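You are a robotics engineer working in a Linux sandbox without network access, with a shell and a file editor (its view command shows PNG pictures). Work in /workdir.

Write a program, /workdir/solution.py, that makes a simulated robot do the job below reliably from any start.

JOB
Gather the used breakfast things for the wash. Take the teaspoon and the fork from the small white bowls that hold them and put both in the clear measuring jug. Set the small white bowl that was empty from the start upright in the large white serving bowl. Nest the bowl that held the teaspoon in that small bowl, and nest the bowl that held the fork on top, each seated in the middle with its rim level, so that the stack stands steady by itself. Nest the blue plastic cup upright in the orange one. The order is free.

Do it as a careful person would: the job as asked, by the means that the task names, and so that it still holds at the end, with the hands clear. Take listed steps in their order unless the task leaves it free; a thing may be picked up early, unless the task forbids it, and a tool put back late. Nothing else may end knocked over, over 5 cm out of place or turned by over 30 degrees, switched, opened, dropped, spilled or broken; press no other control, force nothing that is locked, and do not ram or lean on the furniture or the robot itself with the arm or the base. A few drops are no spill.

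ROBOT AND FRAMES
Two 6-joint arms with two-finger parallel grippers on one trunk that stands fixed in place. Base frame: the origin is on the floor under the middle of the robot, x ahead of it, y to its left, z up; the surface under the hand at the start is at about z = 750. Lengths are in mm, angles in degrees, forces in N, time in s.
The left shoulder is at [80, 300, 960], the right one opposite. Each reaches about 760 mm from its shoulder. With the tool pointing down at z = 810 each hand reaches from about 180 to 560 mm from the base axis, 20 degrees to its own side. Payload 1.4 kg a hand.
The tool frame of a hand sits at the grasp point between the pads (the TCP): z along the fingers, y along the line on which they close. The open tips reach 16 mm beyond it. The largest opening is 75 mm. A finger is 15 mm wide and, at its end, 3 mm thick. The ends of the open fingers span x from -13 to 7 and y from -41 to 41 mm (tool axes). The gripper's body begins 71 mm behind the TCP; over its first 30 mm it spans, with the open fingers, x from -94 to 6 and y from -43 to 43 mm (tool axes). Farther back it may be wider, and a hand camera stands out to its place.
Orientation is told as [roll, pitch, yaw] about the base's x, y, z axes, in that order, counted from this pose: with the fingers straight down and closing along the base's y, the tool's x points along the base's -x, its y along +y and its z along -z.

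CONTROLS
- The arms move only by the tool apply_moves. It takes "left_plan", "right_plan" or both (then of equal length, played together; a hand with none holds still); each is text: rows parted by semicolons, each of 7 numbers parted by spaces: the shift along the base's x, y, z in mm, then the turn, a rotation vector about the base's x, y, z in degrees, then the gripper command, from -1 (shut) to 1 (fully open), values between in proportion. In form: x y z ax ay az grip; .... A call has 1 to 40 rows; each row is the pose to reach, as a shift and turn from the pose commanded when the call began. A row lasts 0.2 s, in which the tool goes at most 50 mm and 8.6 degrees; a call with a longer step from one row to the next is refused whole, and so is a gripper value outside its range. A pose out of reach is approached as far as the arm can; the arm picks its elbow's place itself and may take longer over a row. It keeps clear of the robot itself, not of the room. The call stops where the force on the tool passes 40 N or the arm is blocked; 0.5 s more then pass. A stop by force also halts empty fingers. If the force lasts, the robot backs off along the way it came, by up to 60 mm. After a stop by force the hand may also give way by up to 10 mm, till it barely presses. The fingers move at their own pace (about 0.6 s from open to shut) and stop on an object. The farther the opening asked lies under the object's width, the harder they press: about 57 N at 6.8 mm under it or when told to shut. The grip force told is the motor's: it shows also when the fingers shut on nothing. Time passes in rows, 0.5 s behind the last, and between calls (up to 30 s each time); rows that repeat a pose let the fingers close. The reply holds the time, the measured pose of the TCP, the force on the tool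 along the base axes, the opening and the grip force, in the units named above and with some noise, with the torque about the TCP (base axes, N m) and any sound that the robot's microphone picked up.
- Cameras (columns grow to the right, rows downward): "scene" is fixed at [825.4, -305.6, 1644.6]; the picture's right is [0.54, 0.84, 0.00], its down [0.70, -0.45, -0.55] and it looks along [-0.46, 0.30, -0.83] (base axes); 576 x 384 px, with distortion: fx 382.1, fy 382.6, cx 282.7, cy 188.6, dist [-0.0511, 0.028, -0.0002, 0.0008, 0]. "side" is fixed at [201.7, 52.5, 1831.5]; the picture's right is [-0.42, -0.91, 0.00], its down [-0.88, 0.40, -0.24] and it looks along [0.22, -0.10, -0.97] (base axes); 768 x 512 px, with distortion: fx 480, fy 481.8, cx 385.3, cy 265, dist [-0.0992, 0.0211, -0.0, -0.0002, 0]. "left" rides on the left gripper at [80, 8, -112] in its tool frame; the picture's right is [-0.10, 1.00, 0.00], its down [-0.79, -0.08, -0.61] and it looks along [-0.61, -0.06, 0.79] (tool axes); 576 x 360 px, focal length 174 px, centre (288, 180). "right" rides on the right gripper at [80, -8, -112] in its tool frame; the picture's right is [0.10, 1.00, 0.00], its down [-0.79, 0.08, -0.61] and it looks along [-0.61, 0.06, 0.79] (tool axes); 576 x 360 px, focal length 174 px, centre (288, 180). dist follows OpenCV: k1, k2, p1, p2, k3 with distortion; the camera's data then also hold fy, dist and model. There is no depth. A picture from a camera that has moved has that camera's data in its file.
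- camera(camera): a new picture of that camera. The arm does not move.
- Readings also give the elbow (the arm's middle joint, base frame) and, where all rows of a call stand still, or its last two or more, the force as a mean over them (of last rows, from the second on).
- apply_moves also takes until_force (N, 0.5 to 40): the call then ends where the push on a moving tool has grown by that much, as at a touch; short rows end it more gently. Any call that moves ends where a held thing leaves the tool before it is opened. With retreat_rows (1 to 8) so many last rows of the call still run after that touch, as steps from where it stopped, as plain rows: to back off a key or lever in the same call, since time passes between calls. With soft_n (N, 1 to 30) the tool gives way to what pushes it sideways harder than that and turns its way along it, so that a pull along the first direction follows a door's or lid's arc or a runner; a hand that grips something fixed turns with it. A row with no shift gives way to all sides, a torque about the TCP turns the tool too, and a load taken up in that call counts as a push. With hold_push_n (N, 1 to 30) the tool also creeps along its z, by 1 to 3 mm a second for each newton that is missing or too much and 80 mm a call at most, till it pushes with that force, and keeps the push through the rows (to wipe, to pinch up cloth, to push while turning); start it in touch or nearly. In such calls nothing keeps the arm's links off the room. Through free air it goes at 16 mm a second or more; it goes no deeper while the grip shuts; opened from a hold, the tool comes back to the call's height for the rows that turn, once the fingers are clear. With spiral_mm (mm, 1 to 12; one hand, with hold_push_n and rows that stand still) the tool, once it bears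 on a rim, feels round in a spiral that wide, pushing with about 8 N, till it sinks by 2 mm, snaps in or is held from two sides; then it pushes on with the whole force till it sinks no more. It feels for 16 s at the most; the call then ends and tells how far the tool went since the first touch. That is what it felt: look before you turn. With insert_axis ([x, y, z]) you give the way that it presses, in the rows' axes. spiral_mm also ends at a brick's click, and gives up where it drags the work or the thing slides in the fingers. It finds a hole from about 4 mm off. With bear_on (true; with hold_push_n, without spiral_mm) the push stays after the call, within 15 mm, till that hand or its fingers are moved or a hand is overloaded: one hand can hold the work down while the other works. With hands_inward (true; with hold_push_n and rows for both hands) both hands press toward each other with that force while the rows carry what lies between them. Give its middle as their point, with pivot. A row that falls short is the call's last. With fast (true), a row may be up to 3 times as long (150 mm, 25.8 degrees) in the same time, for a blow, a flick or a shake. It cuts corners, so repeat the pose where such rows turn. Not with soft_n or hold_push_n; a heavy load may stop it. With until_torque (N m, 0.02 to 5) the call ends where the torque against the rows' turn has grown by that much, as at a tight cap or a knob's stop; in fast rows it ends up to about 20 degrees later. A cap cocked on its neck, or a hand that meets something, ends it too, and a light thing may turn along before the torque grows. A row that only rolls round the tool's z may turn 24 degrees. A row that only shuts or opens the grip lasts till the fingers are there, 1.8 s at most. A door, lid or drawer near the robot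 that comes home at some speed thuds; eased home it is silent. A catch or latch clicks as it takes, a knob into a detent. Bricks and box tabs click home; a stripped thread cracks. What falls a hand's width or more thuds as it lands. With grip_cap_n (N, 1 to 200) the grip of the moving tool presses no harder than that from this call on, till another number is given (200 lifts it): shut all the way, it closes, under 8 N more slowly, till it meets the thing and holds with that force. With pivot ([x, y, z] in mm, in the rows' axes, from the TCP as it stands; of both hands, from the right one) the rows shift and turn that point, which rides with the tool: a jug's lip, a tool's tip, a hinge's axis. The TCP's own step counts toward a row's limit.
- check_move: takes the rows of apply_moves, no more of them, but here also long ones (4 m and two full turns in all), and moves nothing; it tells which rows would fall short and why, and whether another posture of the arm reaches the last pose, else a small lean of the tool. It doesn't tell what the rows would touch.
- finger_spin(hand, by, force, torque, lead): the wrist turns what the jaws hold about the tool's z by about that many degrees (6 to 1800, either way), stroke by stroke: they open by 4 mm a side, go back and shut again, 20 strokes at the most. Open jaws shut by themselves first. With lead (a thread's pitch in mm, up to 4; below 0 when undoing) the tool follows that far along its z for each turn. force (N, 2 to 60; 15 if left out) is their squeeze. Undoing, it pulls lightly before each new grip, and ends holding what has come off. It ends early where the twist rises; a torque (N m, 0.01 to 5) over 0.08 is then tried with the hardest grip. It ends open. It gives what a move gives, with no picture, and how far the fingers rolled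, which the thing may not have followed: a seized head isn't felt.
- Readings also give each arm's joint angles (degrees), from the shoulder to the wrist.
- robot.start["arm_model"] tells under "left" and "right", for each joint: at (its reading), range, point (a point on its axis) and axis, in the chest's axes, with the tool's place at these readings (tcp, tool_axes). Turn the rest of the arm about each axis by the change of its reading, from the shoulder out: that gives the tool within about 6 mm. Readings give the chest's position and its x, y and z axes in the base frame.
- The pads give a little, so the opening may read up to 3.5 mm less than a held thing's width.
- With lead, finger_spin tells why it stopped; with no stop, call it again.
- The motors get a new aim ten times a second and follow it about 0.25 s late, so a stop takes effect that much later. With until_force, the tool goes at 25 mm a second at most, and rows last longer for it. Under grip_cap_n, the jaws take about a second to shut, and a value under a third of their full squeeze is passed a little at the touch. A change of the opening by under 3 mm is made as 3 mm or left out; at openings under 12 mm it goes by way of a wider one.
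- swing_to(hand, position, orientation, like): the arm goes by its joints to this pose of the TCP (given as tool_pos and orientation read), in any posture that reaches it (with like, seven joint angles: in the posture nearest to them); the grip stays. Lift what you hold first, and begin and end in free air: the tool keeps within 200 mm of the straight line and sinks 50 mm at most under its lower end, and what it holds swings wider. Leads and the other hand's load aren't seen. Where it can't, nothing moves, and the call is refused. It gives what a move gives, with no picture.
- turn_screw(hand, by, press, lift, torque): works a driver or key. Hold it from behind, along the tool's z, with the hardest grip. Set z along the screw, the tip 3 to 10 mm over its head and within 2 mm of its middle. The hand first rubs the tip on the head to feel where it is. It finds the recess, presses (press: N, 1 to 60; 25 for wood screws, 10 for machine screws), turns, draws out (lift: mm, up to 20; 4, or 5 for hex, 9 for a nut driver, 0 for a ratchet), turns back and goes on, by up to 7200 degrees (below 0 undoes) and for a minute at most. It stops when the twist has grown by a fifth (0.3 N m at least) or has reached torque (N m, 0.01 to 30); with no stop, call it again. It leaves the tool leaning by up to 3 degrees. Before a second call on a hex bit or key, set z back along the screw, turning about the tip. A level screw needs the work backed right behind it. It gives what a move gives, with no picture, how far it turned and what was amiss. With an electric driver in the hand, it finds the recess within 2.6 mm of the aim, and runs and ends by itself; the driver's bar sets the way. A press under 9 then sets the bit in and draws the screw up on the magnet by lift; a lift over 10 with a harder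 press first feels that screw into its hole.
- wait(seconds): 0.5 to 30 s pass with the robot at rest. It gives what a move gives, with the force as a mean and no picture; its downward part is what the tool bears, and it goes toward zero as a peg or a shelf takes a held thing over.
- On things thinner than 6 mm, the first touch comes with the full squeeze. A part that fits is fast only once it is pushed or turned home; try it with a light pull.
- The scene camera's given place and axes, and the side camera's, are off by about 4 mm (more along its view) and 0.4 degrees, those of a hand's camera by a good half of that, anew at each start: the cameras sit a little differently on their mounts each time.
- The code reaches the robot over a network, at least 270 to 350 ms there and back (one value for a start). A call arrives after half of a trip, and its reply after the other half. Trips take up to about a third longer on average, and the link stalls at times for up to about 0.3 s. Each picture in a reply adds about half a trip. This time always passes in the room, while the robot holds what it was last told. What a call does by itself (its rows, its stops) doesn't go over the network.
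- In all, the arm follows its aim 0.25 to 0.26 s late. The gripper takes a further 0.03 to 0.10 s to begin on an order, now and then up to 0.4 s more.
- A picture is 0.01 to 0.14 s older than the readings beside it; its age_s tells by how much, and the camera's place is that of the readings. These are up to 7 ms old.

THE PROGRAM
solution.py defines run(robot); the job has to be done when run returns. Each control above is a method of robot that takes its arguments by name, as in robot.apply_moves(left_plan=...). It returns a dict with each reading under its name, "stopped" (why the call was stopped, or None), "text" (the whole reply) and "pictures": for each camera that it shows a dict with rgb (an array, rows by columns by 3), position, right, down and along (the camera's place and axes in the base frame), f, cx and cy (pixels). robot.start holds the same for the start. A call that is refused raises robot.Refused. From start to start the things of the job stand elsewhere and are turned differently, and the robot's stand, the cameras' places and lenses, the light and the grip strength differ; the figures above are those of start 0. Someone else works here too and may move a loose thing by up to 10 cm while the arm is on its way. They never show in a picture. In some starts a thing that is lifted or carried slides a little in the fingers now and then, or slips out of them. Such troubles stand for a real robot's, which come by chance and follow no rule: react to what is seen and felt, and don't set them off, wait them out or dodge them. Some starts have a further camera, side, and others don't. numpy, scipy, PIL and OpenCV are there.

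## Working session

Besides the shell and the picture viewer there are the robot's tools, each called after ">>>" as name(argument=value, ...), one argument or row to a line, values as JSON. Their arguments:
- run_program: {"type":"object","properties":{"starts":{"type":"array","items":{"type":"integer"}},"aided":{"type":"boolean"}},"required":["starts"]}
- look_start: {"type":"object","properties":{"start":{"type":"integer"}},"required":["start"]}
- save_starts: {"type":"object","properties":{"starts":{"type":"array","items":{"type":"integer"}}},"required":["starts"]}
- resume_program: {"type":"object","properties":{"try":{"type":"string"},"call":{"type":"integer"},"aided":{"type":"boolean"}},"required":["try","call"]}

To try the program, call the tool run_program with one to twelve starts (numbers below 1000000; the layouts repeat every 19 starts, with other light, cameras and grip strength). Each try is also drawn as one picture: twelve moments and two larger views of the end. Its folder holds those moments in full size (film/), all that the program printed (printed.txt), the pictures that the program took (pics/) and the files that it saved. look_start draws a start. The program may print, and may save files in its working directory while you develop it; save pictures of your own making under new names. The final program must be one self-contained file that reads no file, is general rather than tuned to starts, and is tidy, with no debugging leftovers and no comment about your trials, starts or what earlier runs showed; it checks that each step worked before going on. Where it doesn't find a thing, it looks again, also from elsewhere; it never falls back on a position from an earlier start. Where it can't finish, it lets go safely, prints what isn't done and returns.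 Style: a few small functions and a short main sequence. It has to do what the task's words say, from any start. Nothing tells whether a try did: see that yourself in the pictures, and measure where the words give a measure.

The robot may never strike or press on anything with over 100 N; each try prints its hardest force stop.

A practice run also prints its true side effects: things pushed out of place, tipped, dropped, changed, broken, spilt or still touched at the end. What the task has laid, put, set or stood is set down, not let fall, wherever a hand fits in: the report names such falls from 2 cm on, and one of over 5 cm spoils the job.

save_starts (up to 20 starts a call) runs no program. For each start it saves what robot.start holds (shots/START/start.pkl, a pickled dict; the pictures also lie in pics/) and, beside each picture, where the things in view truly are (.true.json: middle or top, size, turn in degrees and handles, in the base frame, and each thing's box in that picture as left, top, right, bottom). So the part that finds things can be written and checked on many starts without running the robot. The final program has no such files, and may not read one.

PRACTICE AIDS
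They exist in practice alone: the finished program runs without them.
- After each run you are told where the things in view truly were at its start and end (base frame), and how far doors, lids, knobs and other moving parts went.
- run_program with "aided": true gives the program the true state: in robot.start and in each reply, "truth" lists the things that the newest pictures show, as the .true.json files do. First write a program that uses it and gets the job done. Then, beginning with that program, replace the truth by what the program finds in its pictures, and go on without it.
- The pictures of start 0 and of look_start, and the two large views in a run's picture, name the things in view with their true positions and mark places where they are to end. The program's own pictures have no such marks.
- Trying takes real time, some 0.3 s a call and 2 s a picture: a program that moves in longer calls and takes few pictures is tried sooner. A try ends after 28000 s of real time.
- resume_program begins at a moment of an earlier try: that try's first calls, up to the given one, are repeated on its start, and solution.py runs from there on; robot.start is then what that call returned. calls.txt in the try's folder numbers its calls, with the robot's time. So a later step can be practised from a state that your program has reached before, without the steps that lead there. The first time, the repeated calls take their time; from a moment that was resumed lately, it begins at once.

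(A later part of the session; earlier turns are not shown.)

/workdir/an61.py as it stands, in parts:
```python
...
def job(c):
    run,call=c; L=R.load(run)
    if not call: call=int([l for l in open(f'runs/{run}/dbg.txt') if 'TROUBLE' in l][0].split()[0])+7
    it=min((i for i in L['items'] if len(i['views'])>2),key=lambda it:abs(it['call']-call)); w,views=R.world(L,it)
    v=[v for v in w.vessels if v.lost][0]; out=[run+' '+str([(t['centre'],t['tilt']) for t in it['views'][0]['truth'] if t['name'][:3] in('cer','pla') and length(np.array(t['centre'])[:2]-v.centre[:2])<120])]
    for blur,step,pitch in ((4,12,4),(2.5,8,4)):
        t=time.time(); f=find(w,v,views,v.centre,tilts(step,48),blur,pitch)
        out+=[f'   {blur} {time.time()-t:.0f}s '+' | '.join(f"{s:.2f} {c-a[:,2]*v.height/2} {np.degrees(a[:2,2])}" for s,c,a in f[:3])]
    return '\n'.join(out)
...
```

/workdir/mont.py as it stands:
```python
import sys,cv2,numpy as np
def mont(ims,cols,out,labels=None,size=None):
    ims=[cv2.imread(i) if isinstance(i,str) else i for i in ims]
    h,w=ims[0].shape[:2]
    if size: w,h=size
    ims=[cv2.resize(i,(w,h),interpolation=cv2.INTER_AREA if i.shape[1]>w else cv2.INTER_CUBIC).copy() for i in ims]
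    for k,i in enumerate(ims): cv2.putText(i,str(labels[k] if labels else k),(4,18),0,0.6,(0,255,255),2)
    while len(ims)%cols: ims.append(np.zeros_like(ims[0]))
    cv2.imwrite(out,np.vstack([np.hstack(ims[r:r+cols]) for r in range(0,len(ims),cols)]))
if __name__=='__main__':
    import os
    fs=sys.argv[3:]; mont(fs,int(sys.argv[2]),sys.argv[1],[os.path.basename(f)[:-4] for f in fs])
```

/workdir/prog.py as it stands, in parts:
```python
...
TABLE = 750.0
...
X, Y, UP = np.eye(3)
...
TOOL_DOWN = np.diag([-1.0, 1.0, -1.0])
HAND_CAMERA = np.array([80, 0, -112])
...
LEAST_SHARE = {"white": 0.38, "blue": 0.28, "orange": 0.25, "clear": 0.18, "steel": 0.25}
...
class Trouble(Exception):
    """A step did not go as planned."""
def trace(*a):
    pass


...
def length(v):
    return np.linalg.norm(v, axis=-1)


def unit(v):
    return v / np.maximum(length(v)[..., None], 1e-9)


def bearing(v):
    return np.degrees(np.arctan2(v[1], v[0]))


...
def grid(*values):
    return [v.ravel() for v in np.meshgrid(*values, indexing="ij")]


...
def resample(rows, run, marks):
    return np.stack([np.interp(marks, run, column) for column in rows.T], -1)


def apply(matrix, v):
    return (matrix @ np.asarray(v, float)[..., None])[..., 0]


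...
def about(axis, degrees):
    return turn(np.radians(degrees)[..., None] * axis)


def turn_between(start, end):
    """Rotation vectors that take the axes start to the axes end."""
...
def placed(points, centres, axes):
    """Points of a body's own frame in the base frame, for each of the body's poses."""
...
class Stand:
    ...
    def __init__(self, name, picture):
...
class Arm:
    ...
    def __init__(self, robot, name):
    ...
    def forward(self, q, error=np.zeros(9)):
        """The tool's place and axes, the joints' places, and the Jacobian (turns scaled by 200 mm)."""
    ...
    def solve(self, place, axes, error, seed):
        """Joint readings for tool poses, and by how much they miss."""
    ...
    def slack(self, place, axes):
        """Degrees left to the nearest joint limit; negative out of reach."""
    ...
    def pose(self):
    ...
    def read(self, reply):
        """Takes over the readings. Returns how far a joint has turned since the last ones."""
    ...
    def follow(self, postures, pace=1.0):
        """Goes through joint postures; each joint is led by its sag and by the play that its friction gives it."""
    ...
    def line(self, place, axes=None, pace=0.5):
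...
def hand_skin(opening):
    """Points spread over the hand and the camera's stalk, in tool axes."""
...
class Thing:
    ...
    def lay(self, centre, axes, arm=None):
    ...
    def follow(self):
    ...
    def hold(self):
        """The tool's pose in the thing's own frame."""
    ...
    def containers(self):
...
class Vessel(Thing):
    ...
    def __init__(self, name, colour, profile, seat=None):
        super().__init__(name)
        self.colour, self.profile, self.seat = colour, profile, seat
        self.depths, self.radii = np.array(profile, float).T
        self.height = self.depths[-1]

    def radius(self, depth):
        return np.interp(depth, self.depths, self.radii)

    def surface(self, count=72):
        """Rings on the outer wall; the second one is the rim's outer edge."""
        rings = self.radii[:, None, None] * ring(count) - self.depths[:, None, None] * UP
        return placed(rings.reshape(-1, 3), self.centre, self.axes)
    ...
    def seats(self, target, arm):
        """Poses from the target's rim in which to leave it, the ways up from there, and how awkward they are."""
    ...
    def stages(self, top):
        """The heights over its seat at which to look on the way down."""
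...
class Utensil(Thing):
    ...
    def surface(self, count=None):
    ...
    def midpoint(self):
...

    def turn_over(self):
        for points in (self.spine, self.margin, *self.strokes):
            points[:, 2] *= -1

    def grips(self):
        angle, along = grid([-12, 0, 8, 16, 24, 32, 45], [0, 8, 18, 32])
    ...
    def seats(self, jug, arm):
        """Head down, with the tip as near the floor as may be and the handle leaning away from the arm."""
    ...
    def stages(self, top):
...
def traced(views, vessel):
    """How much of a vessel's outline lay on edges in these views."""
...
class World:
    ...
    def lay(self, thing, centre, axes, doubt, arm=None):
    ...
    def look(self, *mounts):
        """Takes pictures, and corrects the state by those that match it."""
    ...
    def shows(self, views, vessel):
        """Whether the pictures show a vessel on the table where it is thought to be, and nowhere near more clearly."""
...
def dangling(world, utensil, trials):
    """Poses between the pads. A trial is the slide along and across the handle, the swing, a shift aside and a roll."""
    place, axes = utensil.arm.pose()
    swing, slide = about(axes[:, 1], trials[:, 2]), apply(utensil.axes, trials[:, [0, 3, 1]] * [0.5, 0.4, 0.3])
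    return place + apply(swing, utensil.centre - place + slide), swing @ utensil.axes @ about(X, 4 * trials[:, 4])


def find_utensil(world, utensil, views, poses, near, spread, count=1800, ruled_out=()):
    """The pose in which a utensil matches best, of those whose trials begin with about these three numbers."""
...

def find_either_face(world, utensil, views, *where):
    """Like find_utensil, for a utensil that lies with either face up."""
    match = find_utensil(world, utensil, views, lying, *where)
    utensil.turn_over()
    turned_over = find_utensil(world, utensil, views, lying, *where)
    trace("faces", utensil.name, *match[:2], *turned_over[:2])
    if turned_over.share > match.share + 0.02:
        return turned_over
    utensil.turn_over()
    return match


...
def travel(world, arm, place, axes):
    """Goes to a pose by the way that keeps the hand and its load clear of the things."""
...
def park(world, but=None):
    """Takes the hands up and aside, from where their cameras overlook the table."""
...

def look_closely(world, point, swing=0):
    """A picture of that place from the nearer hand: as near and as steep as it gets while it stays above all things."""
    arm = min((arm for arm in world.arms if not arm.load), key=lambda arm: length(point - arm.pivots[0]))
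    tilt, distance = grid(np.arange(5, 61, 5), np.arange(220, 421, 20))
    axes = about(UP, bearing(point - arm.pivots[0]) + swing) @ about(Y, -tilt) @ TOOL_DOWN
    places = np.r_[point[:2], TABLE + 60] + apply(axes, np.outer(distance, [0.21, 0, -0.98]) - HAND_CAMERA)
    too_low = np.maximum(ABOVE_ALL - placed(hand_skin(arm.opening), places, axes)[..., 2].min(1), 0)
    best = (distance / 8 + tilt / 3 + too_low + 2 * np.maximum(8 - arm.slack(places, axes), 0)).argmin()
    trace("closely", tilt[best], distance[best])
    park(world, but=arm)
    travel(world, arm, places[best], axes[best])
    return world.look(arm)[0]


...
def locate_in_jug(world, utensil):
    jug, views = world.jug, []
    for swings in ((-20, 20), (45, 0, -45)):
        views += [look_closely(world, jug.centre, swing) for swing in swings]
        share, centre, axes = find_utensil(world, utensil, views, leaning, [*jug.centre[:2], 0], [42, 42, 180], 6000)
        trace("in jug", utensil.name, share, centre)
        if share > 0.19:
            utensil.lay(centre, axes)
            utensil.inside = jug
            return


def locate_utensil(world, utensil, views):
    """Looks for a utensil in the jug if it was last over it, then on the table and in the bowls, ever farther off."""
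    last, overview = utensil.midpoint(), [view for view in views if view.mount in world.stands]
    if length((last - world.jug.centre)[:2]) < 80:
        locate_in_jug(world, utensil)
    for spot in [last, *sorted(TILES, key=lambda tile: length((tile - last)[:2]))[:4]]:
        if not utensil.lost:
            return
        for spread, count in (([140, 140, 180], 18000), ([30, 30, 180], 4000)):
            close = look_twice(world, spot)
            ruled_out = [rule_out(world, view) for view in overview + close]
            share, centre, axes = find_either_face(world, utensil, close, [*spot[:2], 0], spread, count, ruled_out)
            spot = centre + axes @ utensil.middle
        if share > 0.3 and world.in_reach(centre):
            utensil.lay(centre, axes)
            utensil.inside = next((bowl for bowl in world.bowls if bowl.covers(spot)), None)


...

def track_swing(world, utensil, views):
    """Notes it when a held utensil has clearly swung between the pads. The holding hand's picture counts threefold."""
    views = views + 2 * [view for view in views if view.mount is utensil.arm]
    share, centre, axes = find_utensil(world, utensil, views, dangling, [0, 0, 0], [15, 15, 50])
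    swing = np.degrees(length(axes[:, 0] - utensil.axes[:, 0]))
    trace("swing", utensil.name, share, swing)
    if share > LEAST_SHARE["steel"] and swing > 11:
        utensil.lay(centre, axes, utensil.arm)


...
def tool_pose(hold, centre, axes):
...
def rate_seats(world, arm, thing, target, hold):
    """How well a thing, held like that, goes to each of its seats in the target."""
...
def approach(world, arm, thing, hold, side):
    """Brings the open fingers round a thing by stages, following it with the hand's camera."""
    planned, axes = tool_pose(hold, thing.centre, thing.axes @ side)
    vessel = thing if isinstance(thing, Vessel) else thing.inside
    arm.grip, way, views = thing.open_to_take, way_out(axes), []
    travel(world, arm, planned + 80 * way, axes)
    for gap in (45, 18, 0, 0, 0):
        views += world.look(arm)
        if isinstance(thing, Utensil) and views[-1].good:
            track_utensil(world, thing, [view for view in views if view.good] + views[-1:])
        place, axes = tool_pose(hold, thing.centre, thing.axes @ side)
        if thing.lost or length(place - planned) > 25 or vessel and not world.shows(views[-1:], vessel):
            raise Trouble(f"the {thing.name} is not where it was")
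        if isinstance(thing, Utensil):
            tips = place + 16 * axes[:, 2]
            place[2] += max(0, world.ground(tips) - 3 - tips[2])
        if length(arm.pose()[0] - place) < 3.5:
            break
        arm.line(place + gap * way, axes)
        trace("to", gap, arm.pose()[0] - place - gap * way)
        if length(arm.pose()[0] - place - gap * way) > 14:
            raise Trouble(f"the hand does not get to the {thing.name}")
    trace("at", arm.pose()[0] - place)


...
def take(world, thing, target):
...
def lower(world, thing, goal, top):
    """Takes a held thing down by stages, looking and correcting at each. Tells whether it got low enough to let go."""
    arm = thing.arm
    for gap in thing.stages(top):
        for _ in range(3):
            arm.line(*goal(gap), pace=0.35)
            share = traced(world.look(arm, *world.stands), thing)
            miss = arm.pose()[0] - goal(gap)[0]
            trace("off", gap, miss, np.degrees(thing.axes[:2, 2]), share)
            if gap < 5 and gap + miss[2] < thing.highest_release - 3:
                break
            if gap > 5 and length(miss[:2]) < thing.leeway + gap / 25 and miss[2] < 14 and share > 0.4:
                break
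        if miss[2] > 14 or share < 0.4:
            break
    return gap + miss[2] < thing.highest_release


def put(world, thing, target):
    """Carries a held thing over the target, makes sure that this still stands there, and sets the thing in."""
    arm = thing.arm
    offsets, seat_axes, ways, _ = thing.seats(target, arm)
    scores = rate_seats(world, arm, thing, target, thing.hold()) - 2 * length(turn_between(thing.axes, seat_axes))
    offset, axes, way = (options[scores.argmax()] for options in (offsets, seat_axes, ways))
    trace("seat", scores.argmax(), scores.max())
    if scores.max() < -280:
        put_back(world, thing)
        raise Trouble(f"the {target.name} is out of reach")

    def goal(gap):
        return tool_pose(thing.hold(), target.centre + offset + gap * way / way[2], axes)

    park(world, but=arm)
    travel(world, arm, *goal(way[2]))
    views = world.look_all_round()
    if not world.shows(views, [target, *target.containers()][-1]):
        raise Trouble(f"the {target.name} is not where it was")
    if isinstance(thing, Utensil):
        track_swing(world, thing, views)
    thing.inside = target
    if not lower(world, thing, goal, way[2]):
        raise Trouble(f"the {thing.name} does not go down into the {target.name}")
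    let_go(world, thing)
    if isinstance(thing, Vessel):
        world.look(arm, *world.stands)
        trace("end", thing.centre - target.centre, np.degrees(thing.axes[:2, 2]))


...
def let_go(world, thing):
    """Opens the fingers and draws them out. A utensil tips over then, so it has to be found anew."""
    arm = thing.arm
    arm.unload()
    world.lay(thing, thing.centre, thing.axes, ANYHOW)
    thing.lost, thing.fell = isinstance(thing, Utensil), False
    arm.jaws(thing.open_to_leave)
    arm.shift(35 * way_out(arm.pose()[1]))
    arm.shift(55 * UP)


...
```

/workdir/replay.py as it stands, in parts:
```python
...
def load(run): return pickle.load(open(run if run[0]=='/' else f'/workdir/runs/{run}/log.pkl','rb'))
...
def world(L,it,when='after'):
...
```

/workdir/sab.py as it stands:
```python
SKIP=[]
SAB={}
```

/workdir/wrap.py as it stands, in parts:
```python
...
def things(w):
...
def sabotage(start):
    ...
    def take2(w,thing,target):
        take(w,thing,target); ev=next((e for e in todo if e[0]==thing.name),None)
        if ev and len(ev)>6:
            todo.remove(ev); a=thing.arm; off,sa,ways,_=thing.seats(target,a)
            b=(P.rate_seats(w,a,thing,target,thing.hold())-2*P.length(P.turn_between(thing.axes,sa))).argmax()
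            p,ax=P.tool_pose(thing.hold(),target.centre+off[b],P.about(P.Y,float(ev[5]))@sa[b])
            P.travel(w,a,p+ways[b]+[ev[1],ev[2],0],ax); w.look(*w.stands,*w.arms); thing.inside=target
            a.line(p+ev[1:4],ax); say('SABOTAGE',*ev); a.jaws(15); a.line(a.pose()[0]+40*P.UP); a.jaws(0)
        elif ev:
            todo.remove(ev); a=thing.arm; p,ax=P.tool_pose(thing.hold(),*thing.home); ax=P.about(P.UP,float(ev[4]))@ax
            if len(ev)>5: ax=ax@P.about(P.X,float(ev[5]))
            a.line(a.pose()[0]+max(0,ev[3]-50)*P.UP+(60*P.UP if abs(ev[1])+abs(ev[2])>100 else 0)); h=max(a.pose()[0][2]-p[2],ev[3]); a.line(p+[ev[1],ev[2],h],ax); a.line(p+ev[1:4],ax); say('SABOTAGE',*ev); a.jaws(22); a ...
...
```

```bash
cd /workdir; cat > an65.py <<'E'
# drift and visibility of the target during descents
import replay as R, prog as P, numpy as np, glob, sys, os
from prog import *
runs=[f.split('/')[1] for f in sorted(glob.glob('runs/0*/log.pkl')) if f[5:8] in('029','030','036')][int(sys.argv[1])::2]
for run in runs:
    L=R.load(run); lines=open(f'runs/{run}/dbg.txt').read().split('\n'); seq=[]; out=[]
    for l in lines:
        p=l.split()
        if len(p)>1 and p[1]=='seat': seq.append([])
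        if len(p)>1 and p[1]=='off': seq[-1].append(int(p[0]))
    for calls in seq:
        if not calls: continue
        k=[i for i,it in enumerate(L['items']) if it['call']==calls[0]][0]
        w,_=R.world(L,dict(L['items'][k],views=[])); T=w.vessels+w.cutlery; th=[t for t in T if t.arm][0]; ti=T.index(th.inside)
        w0,_=R.world(L,dict(L['items'][k-1],views=[])); c0=w0.vessels[ti].centre; dr=[]; sh=[]; tr=[]
        for c in calls:
            it=[it for it in L['items'] if it['call']==c][0]
            w,views=R.world(L,it if ti==6 else dict(it,views=[])); dr.append(length((w.vessels[ti].centre-c0)[:2]))
            if ti==6:
                rec=[]; P.trace=lambda *a:rec.append(a); ok=w.shows(views,w.jug); sh.append((rec[0][2],rec[0][4],ok))
        out.append(f"{ti}:{max(dr):.0f}"+(f"({min(s[0] for s in sh):.2f},{max(s[1] for s in sh):.2f},{all(s[2] for s in sh):d})" if sh else ''))
    print(run,*out,flush=True)
E
export OMP_NUM_THREADS=1; (python3 an65.py 0 > a.txt & python3 an65.py 1 > b.txt; wait); cat a.txt b.txt
```

```text
029_start57 6:2(0.37,1.00,1) 6:2(0.34,1.01,1) 0:0 2:1 1:0 5:1
029_start59 6:2(0.34,1.02,1) 6:1(0.39,1.00,1) 0:1 1:1 3:1 5:1
029_start61 6:2(0.41,1.02,1) 6:1(0.37,1.00,1) 0:1 1:0 3:0 5:2
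029_start63 6:1(0.36,1.00,1) 6:1(0.35,1.00,1) 0:0 1:1 2:1 5:1
030_start65 6:1(0.22,1.05,1) 6:0(0.30,1.02,1) 0:0 1:1 2:0 5:1
030_start67 6:1(0.33,1.00,1) 6:1(0.30,1.11,1) 0:0 1:1 3:1 5:1
030_start69 6:1(0.36,1.00,1) 6:2(0.41,1.00,1) 0:0 1:1 2:1 5:2
036_start100 6:2(0.43,1.12,1) 6:1(0.35,1.09,1) 0:0 1:0 2:1 5:0
036_start102 6:1(0.45,1.00,1) 6:0(0.41,1.00,1) 0:0 2:0 1:0 5:1
036_start104 6:2(0.41,1.08,1) 6:1(0.49,1.00,1) 0:0 2:0 1:0 5:1
036_start106 6:1(0.33,1.04,1) 6:1(0.33,1.07,1) 0:0 1:2 2:1 5:2
029_start58 6:2(0.41,1.09,1) 6:1(0.38,1.09,1) 0:0 1:1 2:0 5:1
029_start60 6:1(0.41,1.02,1) 6:1(0.38,1.00,1) 0:0 2:1 3:0 5:1
029_start62 6:0(0.32,1.14,1) 6:1(0.32,1.02,1) 0:0 1:0 2:0 5:1
030_start64 6:2(0.34,1.06,1) 6:0(0.30,1.13,1) 0:1 1:0 3:1 5:1
030_start66 6:2(0.40,1.02,1) 6:0(0.39,1.00,1) 0:0 1:0 2:0 5:2
030_start68 6:2(0.26,1.03,1) 6:2(0.29,1.00,1) 0:0 1:1 2:0 5:2
030_start70 6:1(0.37,1.00,1) 6:1(0.32,1.13,1) 0:0 1:0 2:1 5:1
036_start101 6:1(0.35,1.00,1) 6:1(0.37,1.06,1) 0:1 2:2 1:1 5:1
036_start103 6:1(0.34,1.04,1) 6:1(0.29,1.10,1) 0:0 1:0 3:0 5:1
036_start105 6:1(0.42,1.02,1) 6:1(0.43,1.01,1) 0:0 1:1 2:0 5:1
```

```bash
cd /workdir; python3 - <<'E'
import cv2, numpy as np, glob
from mont import mont
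D='runs/037_start108/pics/'
fs=sorted(glob.glob(D+'*_scene.png')); fs=[f for f in fs if 134<=int(f.split('/')[-1][:3])<=200]
print([f.split('/')[-1][:3] for f in fs])
ims=[cv2.resize(cv2.imread(f)[60:260,180:380],None,fx=2,fy=2,interpolation=cv2.INTER_CUBIC) for f in fs[:15]]
mont(ims,5,'/tmp/m.png',[f.split('/')[-1][:3] for f in fs[:15]],(320,320))
E
```

```text
['136', '142', '155', '162', '167', '172', '177', '182', '190']
```

View /tmp/m.png

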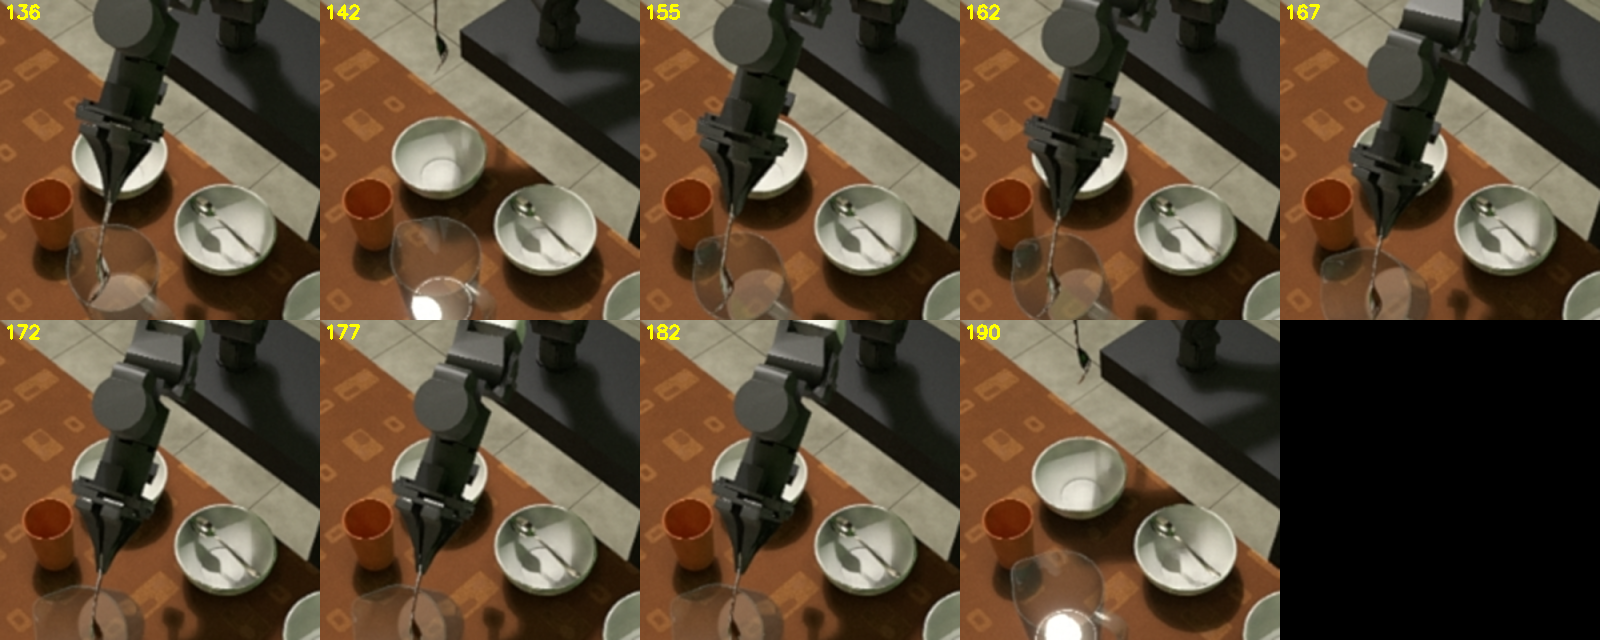

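```bash
cd /workdir
python3 - <<'E'
s=open('prog.py').read()
def rep(a,b,n=1):
    global s
    assert s.count(a)==n,(a,s.count(a)); s=s.replace(a,b)
rep('''        super().__init__(name)
        stations = np.array(stations, float)
        along, height, width = resample(stations, stations[:, 0], np.linspace(*stations[[0, -1], 0], 30)).T
        self.spine, self.middle = np.stack([along, 0 * along, height], 1), (along[0] + along[-1]) / 2 * X
        sides = [self.spine + np.outer(side * width, Y) for side in (-1, 1)]
''','''        super().__init__(name)
        stations = np.array(stations, float)
        self.stations = resample(stations, stations[:, 0], np.linspace(*stations[[0, -1], 0], 30))
        self.roll(0)

    def roll(self, degrees):
        """Lays out its shape, rolled that far about the first axis."""
        (along, height, width), (_, across, off) = self.stations.T, about(X, degrees).T
        self.spine, self.middle = np.outer(along, X) + np.outer(height, off), (along[0] + along[-1]) / 2 * X
        sides = [self.spine + np.outer(side * width, across) for side in (-1, 1)]
''')
rep('''    def turn_over(self):
        for points in (self.spine, self.margin, *self.strokes):
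            points[:, 2] *= -1

''','')
rep('''    """Poses between the pads. A trial is the slide along and across the handle, the swing, a shift aside and a roll."""
    place, axes = utensil.arm.pose()
    swing, slide = about(axes[:, 1], trials[:, 2]), apply(utensil.axes, trials[:, [0, 3, 1]] * [0.5, 0.4, 0.3])
    return place + apply(swing, utensil.centre - place + slide), swing @ utensil.axes @ about(X, 4 * trials[:, 4])
''','''    """Poses between the pads. A trial is the slide along and across the handle, the swing, a turn aside and a roll."""
    place, axes = utensil.arm.pose()
    swing, slide = about(axes[:, 1], trials[:, 2]), apply(utensil.axes, trials[:, [0, 3, 1]] * [0.5, 0, 0.3])
    askew = about(UP, 0.6 * trials[:, 3]) @ about(X, 4 * trials[:, 4])
    return place + apply(swing, utensil.centre - place + slide), swing @ utensil.axes @ askew
''')
rep('''def find_either_face(world, utensil, views, *where):
    """Like find_utensil, for a utensil that lies with either face up."""
    match = find_utensil(world, utensil, views, lying, *where)
    utensil.turn_over()
    turned_over = find_utensil(world, utensil, views, lying, *where)
    trace("faces", utensil.name, *match[:2], *turned_over[:2])
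    if turned_over.share > match.share + 0.02:
        return turned_over
    utensil.turn_over()
    return match
''','''def find_rolled(world, utensil, rolls, *how):
    """Like find_utensil, with each of these rolls; the best one is kept, and the first one is favoured."""
    matches = {}
    for roll in rolls:
        utensil.roll(roll)
        matches[roll] = find_utensil(world, utensil, *how)
        trace("roll", utensil.name, roll, *matches[roll][:2])
    best = max(rolls, key=lambda roll: matches[roll].share + 0.02 * (roll == rolls[0]))
    utensil.roll(best)
    return matches[best]
''')
rep('''            share, centre, axes = find_either_face(world, utensil, close, [*spot[:2], 0], spread, count, ruled_out)
''','''            how = close, lying, [*spot[:2], 0], spread, count, ruled_out
            share, centre, axes = find_rolled(world, utensil, (0, 180), *how)
''')
rep('''def look_closely(world, point, swing=0):
    """A picture of that place from the nearer hand: as near and as steep as it gets while it stays above all things."""
    arm = min((arm for arm in world.arms if not arm.load), key=lambda arm: length(point - arm.pivots[0]))
    tilt, distance = grid(np.arange(5, 61, 5), np.arange(220, 421, 20))
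    axes = about(UP, bearing(point - arm.pivots[0]) + swing) @ about(Y, -tilt) @ TOOL_DOWN
    places = np.r_[point[:2], TABLE + 60] + apply(axes, np.outer(distance, [0.21, 0, -0.98]) - HAND_CAMERA)
''','''def look_closely(world, point, swing=0, height=TABLE + 60, least_tilt=5):
    """A picture of that place from the nearer hand: as near and as steep as it gets while it stays above all things."""
    arm = min((arm for arm in world.arms if not arm.load), key=lambda arm: length(point - arm.pivots[0]))
    tilt, distance = grid(np.arange(least_tilt, 61, 5), np.arange(220, 421, 20))
    axes = about(UP, bearing(point - arm.pivots[0]) + swing) @ about(Y, -tilt) @ TOOL_DOWN
    places = np.r_[point[:2], height] + apply(axes, np.outer(distance, [0.21, 0, -0.98]) - HAND_CAMERA)
''')
rep('''def track_swing(world, utensil, views):
    """Notes it when a held utensil has clearly swung between the pads. The holding hand's picture counts threefold."""
    views = views + 2 * [view for view in views if view.mount is utensil.arm]
    share, centre, axes = find_utensil(world, utensil, views, dangling, [0, 0, 0], [15, 15, 50])
    swing = np.degrees(length(axes[:, 0] - utensil.axes[:, 0]))
    trace("swing", utensil.name, share, swing)
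    if share > LEAST_SHARE["steel"] and swing > 11:
        utensil.lay(centre, axes, utensil.arm)
''','''def hangs_as_taken(world, utensil, views):
    """Whether a held utensil is seen where it should be. The holding hand's picture counts threefold."""
    views = views + 2 * [view for view in views if view.mount is utensil.arm]
    share, _, axes = find_utensil(world, utensil, views, dangling, [0, 0, 0], [15, 15, 50])
    swing = np.degrees(length(axes[:, 0] - utensil.axes[:, 0]))
    trace("swing", utensil.name, share, swing)
    return share > 0.2 and swing < 14


def inspect(world, utensil):
    """Shows a held utensil to the other hand from the side, and notes how it lies between the pads."""
    arm = utensil.arm
    park(world)
    point = utensil.midpoint()
    views = [look_closely(world, point, swing, point[2], least_tilt=55) for swing in (-20, 0, 20)] + world.look(arm)
    rolls = (90, -90) if arm.opening < 4.5 else (0, 180)
    share, centre, axes = find_rolled(world, utensil, rolls, views, dangling, [0, 0, 0], [90, 15, 60], 4000)
    trace("inspected", utensil.name, share, arm.opening, centre - utensil.centre, np.degrees(turn_between(utensil.axes, axes)))
    if share > 0.15:
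        utensil.lay(centre, axes, arm)
''')
rep('''    """Takes a held thing down by stages, looking and correcting at each. Tells whether it got low enough to let go."""
    arm = thing.arm
    for gap in thing.stages(top):
        for _ in range(3):
            arm.line(*goal(gap), pace=0.35)
            share = traced(world.look(arm, *world.stands), thing)
            miss = arm.pose()[0] - goal(gap)[0]
            trace("off", gap, miss, np.degrees(thing.axes[:2, 2]), share)
''','''    """Takes a held thing down by stages, looking and correcting at each. Tells whether it got low enough to let go."""
    arm, base = thing.arm, thing.containers()[-1]
    stood = base.centre
    for gap in thing.stages(top):
        for _ in range(3):
            arm.line(*goal(gap), pace=0.35)
            views = world.look(arm, *world.stands)
            share, miss = traced(views, thing), arm.pose()[0] - goal(gap)[0]
            trace("off", gap, miss, np.degrees(thing.axes[:2, 2]), share)
            if gap > 5 and (length(base.centre - stood) > 6 or not world.shows(views, base)):
                return False
''')
rep('''    arm = thing.arm
    offsets, seat_axes, ways, _ = thing.seats(target, arm)
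    scores = rate_seats(world, arm, thing, target, thing.hold()) - 2''','''    arm, dangles = thing.arm, isinstance(thing, Utensil)
    if dangles and thing.upset:
        inspect(world, thing)
    offsets, seat_axes, ways, _ = thing.seats(target, arm)
    scores = rate_seats(world, arm, thing, target, thing.hold()) - 2''')
rep('''    if isinstance(thing, Utensil):
        track_swing(world, thing, views)
    thing.inside = target
    if not lower(world, thing, goal, way[2]):
        raise Trouble(f"the {thing.name} does not go down into the {target.name}")
''','''    thing.inside = target
    if dangles and not (thing.upset or hangs_as_taken(world, thing, views)) or not lower(world, thing, goal, way[2]):
        thing.upset = True
        raise Trouble(f"the {thing.name} does not go down into the {target.name}")
''')
rep('thing.lost, thing.fell = isinstance(thing, Utensil), False','thing.lost = thing.upset = isinstance(thing, Utensil)')
s=s.replace('.fell','.upset')
open('prog.py','w').write(s)
E
grep -n "upset" prog.py; python3 build.py
sed -i 's/w,views=R.world(L,it if ti==6 else dict(it,views=\[\]))/w,views=R.world(L,it)/; s/if ti==6:/if 1:/; s/ok=w.shows(views,w.jug)/ok=w.shows(views,[w.vessels[ti],*w.vessels[ti].containers()][-1])/' an65.py
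export OMP_NUM_THREADS=1; (python3 an65.py 0 > a.txt & python3 an65.py 1 > b.txt; wait); cat a.txt b.txt | cut -d' ' -f1,4-
```

```text
305:        self.lost, self.upset = True, False
322:        self.lost, self.upset, self.inside = True, True, None
412:        return self.inside is target and not self.upset and centred and abs(offset[2] - self.seat) < 5 and tilt < 3.5
1099:            if vessel.upset:
1270:    if dangles and thing.upset:
1289:    if dangles and not (thing.upset or hangs_as_taken(world, thing, views)) or not lower(world, thing, goal, way[2]):
1290:        thing.upset = True
1316:    thing.lost = thing.upset = isinstance(thing, Utensil)
1355 lines, longest 120
029_start57 0:0(0.84,1.00,1) 2:1(0.85,1.00,1) 1:0(0.90,1.00,1) 5:1(0.51,1.00,1)
029_start59 0:1(0.83,1.00,1) 1:1(0.84,1.00,1) 3:1(0.82,1.00,1) 5:1(0.50,1.00,1)
029_start61 0:1(0.81,1.00,1) 1:0(0.84,1.00,1) 3:0(0.90,1.00,1) 5:2(0.54,1.00,1)
029_start63 0:0(0.86,1.00,1) 1:1(0.86,1.00,1) 2:1(0.88,1.00,1) 5:1(0.46,1.10,1)
030_start65 0:0(0.74,1.00,1) 1:1(0.81,1.00,1) 2:0(0.89,1.00,1) 5:1(0.54,1.00,1)
030_start67 0:0(0.79,1.00,1) 1:1(0.77,1.00,1) 3:1(0.88,1.00,1) 5:1(0.47,1.03,1)
030_start69 0:0(0.81,1.00,1) 1:1(0.81,1.00,1) 2:1(0.89,1.00,1) 5:2(0.51,1.00,1)
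036_start100 0:0(0.74,1.00,1) 1:0(0.83,1.01,1) 2:1(0.82,1.00,1) 5:0(0.49,1.00,1)
036_start102 0:0(0.85,1.00,1) 2:0(0.86,1.00,1) 1:0(0.91,1.00,1) 5:1(0.47,1.00,1)
036_start104 0:0(0.76,1.00,1) 2:0(0.82,1.00,1) 1:0(0.84,1.00,1) 5:1(0.44,1.15,1)
036_start106 0:0(0.76,1.00,1) 1:2(0.74,1.00,1) 2:1(0.88,1.00,1) 5:2(0.57,1.00,1)
029_start58 0:0(0.79,1.00,1) 1:1(0.80,1.00,1) 2:0(0.89,1.00,1) 5:1(0.47,1.12,1)
029_start60 0:0(0.83,1.00,1) 2:1(0.83,1.00,1) 3:0(0.88,1.00,1) 5:1(0.52,1.00,1)
029_start62 0:0(0.70,1.00,1) 1:0(0.75,1.00,1) 2:0(0.79,1.00,1) 5:1(0.47,1.00,1)
030_start64 0:1(0.82,1.00,1) 1:0(0.83,1.00,1) 3:1(0.89,1.00,1) 5:1(0.58,1.00,1)
030_start66 0:0(0.80,1.00,1) 1:0(0.80,1.00,1) 2:0(0.81,1.00,1) 5:2(0.56,1.01,1)
030_start68 0:0(0.72,1.00,1) 1:1(0.78,1.00,1) 2:0(0.84,1.00,1) 5:2(0.26,1.68,0)
030_start70 0:0(0.78,1.00,1) 1:0(0.82,1.00,1) 2:1(0.87,1.00,1) 5:1(0.59,1.00,1)
036_start101 0:1(0.82,1.00,1) 2:2(0.77,1.00,1) 1:1(0.81,1.00,1) 5:1(0.43,1.08,1)
036_start103 0:0(0.80,1.00,1) 1:0(0.82,1.00,1) 3:0(0.88,1.00,1) 5:1(0.59,1.00,1)
036_start105 0:0(0.81,1.00,1) 1:1(0.79,1.00,1) 2:0(0.87,1.00,1) 5:1(0.56,1.00,1)
```

```bash
cd /workdir; python3 - <<'E'
s=open('prog.py').read()
def rep(a,b,n=1):
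    global s
    assert s.count(a)==n,(a,s.count(a)); s=s.replace(a,b)
rep('''    arm, base = thing.arm, thing.containers()[-1]
    stood = base.centre
''','''    arm, stood = thing.arm, world.jug.centre
''')
rep('''            if gap > 5 and (length(base.centre - stood) > 6 or not world.shows(views, base)):
                return False
            if gap < 5 and gap + miss[2] < thing.highest_release - 3:
                break
''','''            if gap < 5 and gap + miss[2] < thing.highest_release - 3:
                break
            if thing.inside is world.jug and (length(world.jug.centre - stood) > 6 or not world.shows(views, world.jug)):
                return False
''')
rep('''    jug, views = world.jug, []
''','''    jug, views = world.jug, []
    utensil.roll(0)
''')
open('prog.py','w').write(s)
E
python3 build.py
cat > an66.py <<'E'
import replay as R, prog as P, numpy as np, pickle
from prog import *
C=pickle.load(open('an63.pkl','rb'))
seen=set()
for run,L,it in C:
    w,views=R.world(L,it); u=[u for u in w.cutlery if u.arm][0]; a=u.arm
    key=(a.name,u.name,int(np.degrees(np.arcsin(u.hold()[1][0,2]))/15))
    if key in seen: continue
    seen.add(key); out=[]
    def tr(world,arm,place,axes):
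        arm.q,miss=arm.solve(place,axes,arm.error,arm.zero)
        if arm.load: arm.load.follow()
        if arm is not a:
            p,ax,piv,_=arm.forward(arm.q,arm.error); mine=placed(hand_skin(75),p,ax); p2,ax2,piv2,_=a.forward(a.q,a.error)
            other=np.vstack([placed(hand_skin(9),p2,ax2),np.linspace(piv2[-3],p2,8)]); cam=p+ax@HAND_CAMERA
            out.append(f"{p} sl{arm.slack(place,axes):.0f} h{length(mine[:,None]-other).min():.0f} u{length(mine[:,None]-u.surface()).min():.0f} d{length(cam-u.midpoint()):.0f} a{np.degrees(np.arccos(abs(unit(cam-u.midpoint())@ax2[:,1]))):.0f}")
    P.travel=tr; w.look=lambda *m:[None]
    park(w); pt=u.midpoint(); out=[]
    for sw in(-20,0,20): look_closely(w,pt,sw,pt[2],55)
    print(key,pt); print('   ',*out,sep=' | ')
E
python3 an66.py
```

```text
1355 lines, longest 121
('right', 'fork', 1) [ 265.8 -356.6 1038.2]
    | [ 272.6 -207.6 1143.9] sl10 h69 u109 d301 a33 | [ 232.6 -250.7 1131.6] sl13 h53 u94 d261 a19 | [ 175.2 -238.2 1143.9] sl8 h82 u154 d301 a22
('right', 'teaspoon', 1) [ 260.2 -359.2 1030.3]
    | [ 267.2 -229.4 1129.8] sl8 h56 u102 d281 a33 | [ 233.5 -271.3 1117.5] sl9 h37 u78 d241 a20 | [ 170.7 -240.  1136. ] sl12 h85 u154 d301 a21
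('left', 'teaspoon', 1) [ 254.1  362.1 1025.7]
    | [ 177.   257.3 1125.3] sl7 h73 u133 d281 a21 | [ 228.2  273.9 1112.9] sl9 h40 u78 d241 a20 | [ 262.4  232.3 1125.3] sl8 h56 u102 d281 a33
('right', 'teaspoon', 0) [ 250.6 -363.7 1030.3]
    | [ 263.6 -176.9 1148.3] sl8 h96 u162 d341 a34 | [ 214.7 -238.7 1129.8] sl10 h67 u120 d281 a20 | [ 140.5 -212.3 1148.3] sl10 h126 u197 d341 a21
('left', 'teaspoon', 0) [ 250.6  363.7 1030.3]
    | [ 151.7  227.7 1142.2] sl8 h107 u177 d321 a21 | [ 220.   257.1 1123.7] sl11 h51 u100 d261 a20 | [ 260.9  214.9 1136. ] sl11 h65 u123 d301 a34
('right', 'fork', 0) [ 257.9 -360.3 1036.2]
    | [ 266.5 -211.4 1141.9] sl8 h66 u110 d301 a33 | [ 226.1 -254.  1129.6] sl12 h52 u98 d261 a20 | [ 157.4 -225.4 1148.1] sl12 h104 u178 d321 a21
('left', 'teaspoon', 2) [ 267.7  355.8 1024.4]
    | [ 188.4  252.7 1124. ] sl10 h68 u127 d281 a22 | [ 239.9  268.1 1111.6] sl15 h37 u75 d241 a19 | [ 272.4  244.9 1117.8] sl11 h51 u84 d261 a32
('left', 'fork', 1) [ 263.7  357.6 1029.6]
    | [ 185.1  254.  1129.1] sl9 h67 u130 d281 a22 | [ 236.5  269.8 1116.8] sl11 h37 u71 d241 a19 | [ 270.   227.7 1129.1] sl10 h58 u89 d281 a33
```

```bash
cd /workdir; python3 - <<'E'
s=open('prog.py').read()
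def rep(a,b,n=1):
    global s
    assert s.count(a)==n,(a,s.count(a)); s=s.replace(a,b)
rep('''def look_closely(world, point, swing=0, height=TABLE + 60, least_tilt=5):
    """A picture of that place from the nearer hand: as near and as steep as it gets while it stays above all things."""
    arm = min((arm for arm in world.arms if not arm.load), key=lambda arm: length(point - arm.pivots[0]))
    tilt, distance = grid(np.arange(least_tilt, 61, 5), np.arange(220, 421, 20))
''','''def look_closely(world, point, swing=0, aloft=False):
    """A picture from the nearer free hand: of a place on the table from above, of one aloft from the side."""
    arm = min((arm for arm in world.arms if not arm.load), key=lambda arm: length(point - arm.pivots[0]))
    height, least_tilt, nearest = (point[2], 55, 320) if aloft else (TABLE + 60, 5, 220)
    tilt, distance = grid(np.arange(least_tilt, 61, 5), np.arange(nearest, 421, 20))
''')
rep('''    point = utensil.midpoint()
    views = [look_closely(world, point, swing, point[2], least_tilt=55) for swing in (-20, 0, 20)] + world.look(arm)
''','''    views = [look_closely(world, utensil.midpoint(), swing, aloft=True) for swing in (-18, 0, 18)] + world.look(arm)
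''')
rep('''    arm, stood = thing.arm, world.jug.centre
''','''    arm, jug, stood = thing.arm, world.jug, world.jug.centre
''')
rep('if thing.inside is world.jug and (length(world.jug.centre - stood) > 6 or not world.shows(views, world.jug)):','if thing.inside is jug and (length(jug.centre - stood) > 6 or not world.shows(views, jug)):')
open('prog.py','w').write(s)
w=open('wrap.py').read()
w=w.replace("""        take(w,thing,target); ev=next((e for e in todo if e[0]==thing.name),None)
""","""        take(w,thing,target); ev=next((e for e in todo if e[0]==thing.name),None)
        if getattr(sab,'INSPECT',0) and isinstance(thing,P.Utensil) and not thing.upset:
            keep=thing.hold(); P.inspect(w,thing); thing.roll(0); p,ax=thing.arm.pose(); thing.lay(p-ax@keep[1].T@keep[0],ax@keep[1].T,thing.arm)
            if ev: P.park(w,but=thing.arm); p,ax=P.tool_pose(keep,*thing.home); P.travel(w,thing.arm,p+85*P.UP,ax)
""")
open('wrap.py','w').write(w)
E
python3 build.py; sed -i 's/look_closely(w,pt,sw,pt\[2\],55)/look_closely(w,pt,sw*.9,True)/' an66.py; python3 an66.py | head -8; cat mock.py | head -70
```

```text
1355 lines, longest 120
('right', 'fork', 1) [ 265.8 -356.6 1038.2]
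    | [ 267.6 -188.4 1150.1] sl18 h86 u131 d321 a31 | [ 215.5 -196.1 1150.1] sl29 h102 u152 d321 a19 | [ 168.4 -219.5 1150.1] sl16 h102 u172 d321 a21
('right', 'teaspoon', 1) [ 260.2 -359.2 1030.3]
    | [ 263.4 -191.1 1142.1] sl21 h86 u143 d321 a31 | [ 214.3 -208.2 1156.4] sl8 h91 u154 d321 a24 | [ 164.  -221.3 1142.1] sl20 h104 u172 d321 a20
('left', 'teaspoon', 1) [ 254.1  362.1 1025.7]
    | [ 159.2  223.2 1137.6] sl22 h107 u172 d321 a20 | [ 209.7  210.7 1151.8] sl9 h90 u154 d321 a24 | [ 259.   194.  1137.6] sl22 h85 u143 d321 a32
('right', 'teaspoon', 0) [ 250.6 -363.7 1030.3]
    | [ 256.4 -195.6 1142.2] sl7 h81 u144 d321 a32 | [ 204.2 -202.1 1142.2] sl23 h101 u159 d321 a20 | [ 156.5 -224.3 1142.2] sl9 h108 u175 d321 a20
# crude offline stand-in for the robot: kinematics, painted vessels, no physics. Only to exercise code paths.
import numpy as np,cv2,pickle,importlib.util,json,sys,os
from scipy.spatial.transform import Rotation as Ro
spec=importlib.util.spec_from_file_location('Q','/workdir/prog_v2.py'); Q=importlib.util.module_from_spec(spec); spec.loader.exec_module(Q)
class Refused(Exception): pass
class Mock:
    Refused=Refused
    def __init__(s,start,events=None):
        s.start=pickle.load(open(f'/workdir/shots/{start}/start.pkl','rb')); s.events=events or (lambda m,kind,arm:None); s.calls=0
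        s.arms={n:Q.Arm(s,n) for n in('left','right')}; s.pose={n:list(a.forward(a.q)[:2]) for n,a in s.arms.items()}
        s.cmd=dict(s.pose); s.open={n:75. for n in s.arms}; s.held={n:None for n in s.arms}; s.mount={}
        for n in s.arms:
            v=Q.View(n,s.start['pictures'][n]); p,ax=s.pose[n]; s.mount[n]=(ax.T@(v.place-p),ax.T@v.axes)
        import glob
        T={}
        for f in glob.glob(f'/workdir/shots/{start}/pics/*.true.json'):
            d=json.load(open(f)); 
            for t in (d if isinstance(d,list) else d.get('things',[])):
                if 'centre' in t: T[(t['name'],tuple(t['centre']))]=t
        s.things=[]; tops=[k[1] for k in T if k[0]=='plastic beaker']; cups=[k[1] for k in T if k[0]=='plastic cup']
        for (n,c),t in T.items():
            c=np.array(c,float); th=None
            if n=='cereal bowl' and c[2]>770: th=Q.Vessel('bowl','white',Q.BOWL)
            if n=='serving bowl': th=Q.Vessel('serving','white',Q.SERVING_BOWL)
            if n=='measuring jug': th=Q.Vessel('jug','clear',Q.JUG)
            if n=='plastic cup': th=Q.Vessel('cup','blue' if c[1]==min(x[1] for x in cups) else 'orange',Q.CUP)
            if th: th.centre=np.r_[c[:2],750+th.height]; s.things.append(th)
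            if n in('teaspoon','fork'):
                th=Q.Utensil(n,Q.FORK if n=='fork' else Q.TEASPOON); th.axes=Q.about(Q.UP,-90.); th.centre=np.r_[c[0],c[1]+45,823 if n=='fork' else 809]; s.things.append(th)
        for n in s.start['pictures']: s.start['pictures'][n]=s.camera(n)['pictures'][n]
    def reply(s,stopped=None):
        r=dict(stopped=stopped,text='',pictures={},time=s.calls)
        for n,a in s.arms.items():
            p,ax=s.pose[n]; a.q=a.solve(p,ax,np.zeros(9),a.q)[0]
            r[n+'_tool_pos']=list(p); r[n+'_orientation']=list(Ro.from_matrix(ax@Q.TOOL_DOWN).as_euler('xyz',degrees=True))
            r[n+'_joint angles']=list(np.insert(np.degrees(a.q),2,0)); r[n+'_opening']=s.open[n]; r[n+'_ft_force']=[0,0,0]
        return r
    def rest(s,th):
        if isinstance(th,Q.Vessel):
            under=[v for v in s.things if v is not th and isinstance(v,Q.Vessel) and Q.length((v.centre-th.centre)[:2])<(60 if v.name=='serving' else 15)]
            top=max(under,key=lambda v:v.centre[2]+40*(v.name!='serving'),default=None)
            th.centre=np.r_[th.centre[:2],750+th.height if top is None else top.centre[2]+(-24 if top.name=='serving' else 44 if th.name=='cup' else 25)]; th.axes=np.eye(3)
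        elif not any(v.name=='jug' and Q.length((v.centre-th.centre)[:2])<60 for v in s.things):
            th.axes=Q.about(Q.UP,np.degrees(np.arctan2(th.axes[1,0],th.axes[0,0]))); th.centre=np.r_[th.centre[:2],756]
    def wait(s,seconds): return s.reply()
    def apply_moves(s,**k):
        s.calls+=1; n=[x for x in k if x.endswith('_plan')][0][:-5]; rows=np.array([r.split() for r in k[n+'_plan'].split(';')],float)
        d=np.diff(np.vstack([0*rows[0],rows]),axis=0)
        if len(rows)>40 or Q.length(d[:,:3]).max()>50 or Q.length(d[:,3:6]).max()>8.6 or abs(rows[:,6]).max()>1: raise Refused('bad rows')
        a=s.arms[n]; p0,ax0=s.cmd[n]; play=np.radians([0.25, 0.8, 0.45, 0.33, 0.38, 0.32])
        for r in rows:
            s.cmd[n]=[p0+r[:3],Q.turn(np.radians(r[3:6]))@ax0]; qc=a.solve(*s.cmd[n],np.zeros(9),a.q)[0]; a.q=np.clip(a.q,qc-play,qc+play)
        p,ax=s.pose[n]=list(a.forward(a.q)[:2]); want=(rows[-1,6]+1)*37.5; th=s.held[n]
        if th: th.axes=ax@th.hold[1].T; th.centre=p-th.axes@th.hold[0]
        if want<1 and s.open[n]>10:
            near=lambda t:Q.length((t.surface()[:72] if isinstance(t,Q.Vessel) else t.surface())-p-8*ax[:,2]).min()
            th=min(s.things,key=near); s.open[n]=0
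            if near(th)<22: s.held[n]=th; th.hold=(th.axes.T@(p-th.centre),th.axes.T@ax); s.open[n]=4. if isinstance(th,Q.Vessel) else 8.
        elif want>=1:
            if th: s.held[n]=None; s.rest(th)
            s.open[n]=want
        return s.reply(s.events(s,'move',n))
    def camera(s,camera):
        s.calls+=1; pic=dict(s.start['pictures'][camera])
        if camera in s.arms:
            p,ax=s.pose[camera]; pic['position']=p+ax@s.mount[camera][0]; pic['right'],pic['down'],pic['along']=(ax@s.mount[camera][1]).T
        v=Q.View(camera,pic); im=np.zeros(v.rgb.shape,np.uint8); im[:]=(130,75,45)
        def fill(pts,col,im=im):
            if ((pts-v.place)@v.axes[:,2]).min()>5: cv2.fillConvexPoly(im,cv2.convexHull(np.int32(np.clip(v.project(pts),-3000,3000)*16)),col,cv2.LINE_AA,4)
        COL=dict(white=((190,190,185),(235,235,230)),blue=((25,45,90),(10,20,50)),orange=((220,90,20),(150,55,10)),clear=((145,100,75),(150,110,85)))
```

```bash
cd /workdir; cat > sab.py <<'E'
SKIP=[]
INSPECT=1
SAB={120:[("fork",0,0,80,0),("teaspoon",0,0,80,0)],
121:[("fork",-20,10,85,10,30),("teaspoon",15,10,70,-20,30)],
122:[("fork",15,-15,60,-15,-30),("teaspoon",-20,-10,85,20,-30)],
123:[("fork",0,25,100,25,10),("teaspoon",0,-25,100,0,10)],
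124:[("fork",-10,-25,70,-30,40),("teaspoon",20,20,60,30,40)],
125:[("fork",20,0,120,5,-15),("teaspoon",-10,15,120,-10,-15)]}
ONLY={k:["fork","teaspoon"] for k in SAB}
E
python3 build.py dev
```

```text
(no output)
```

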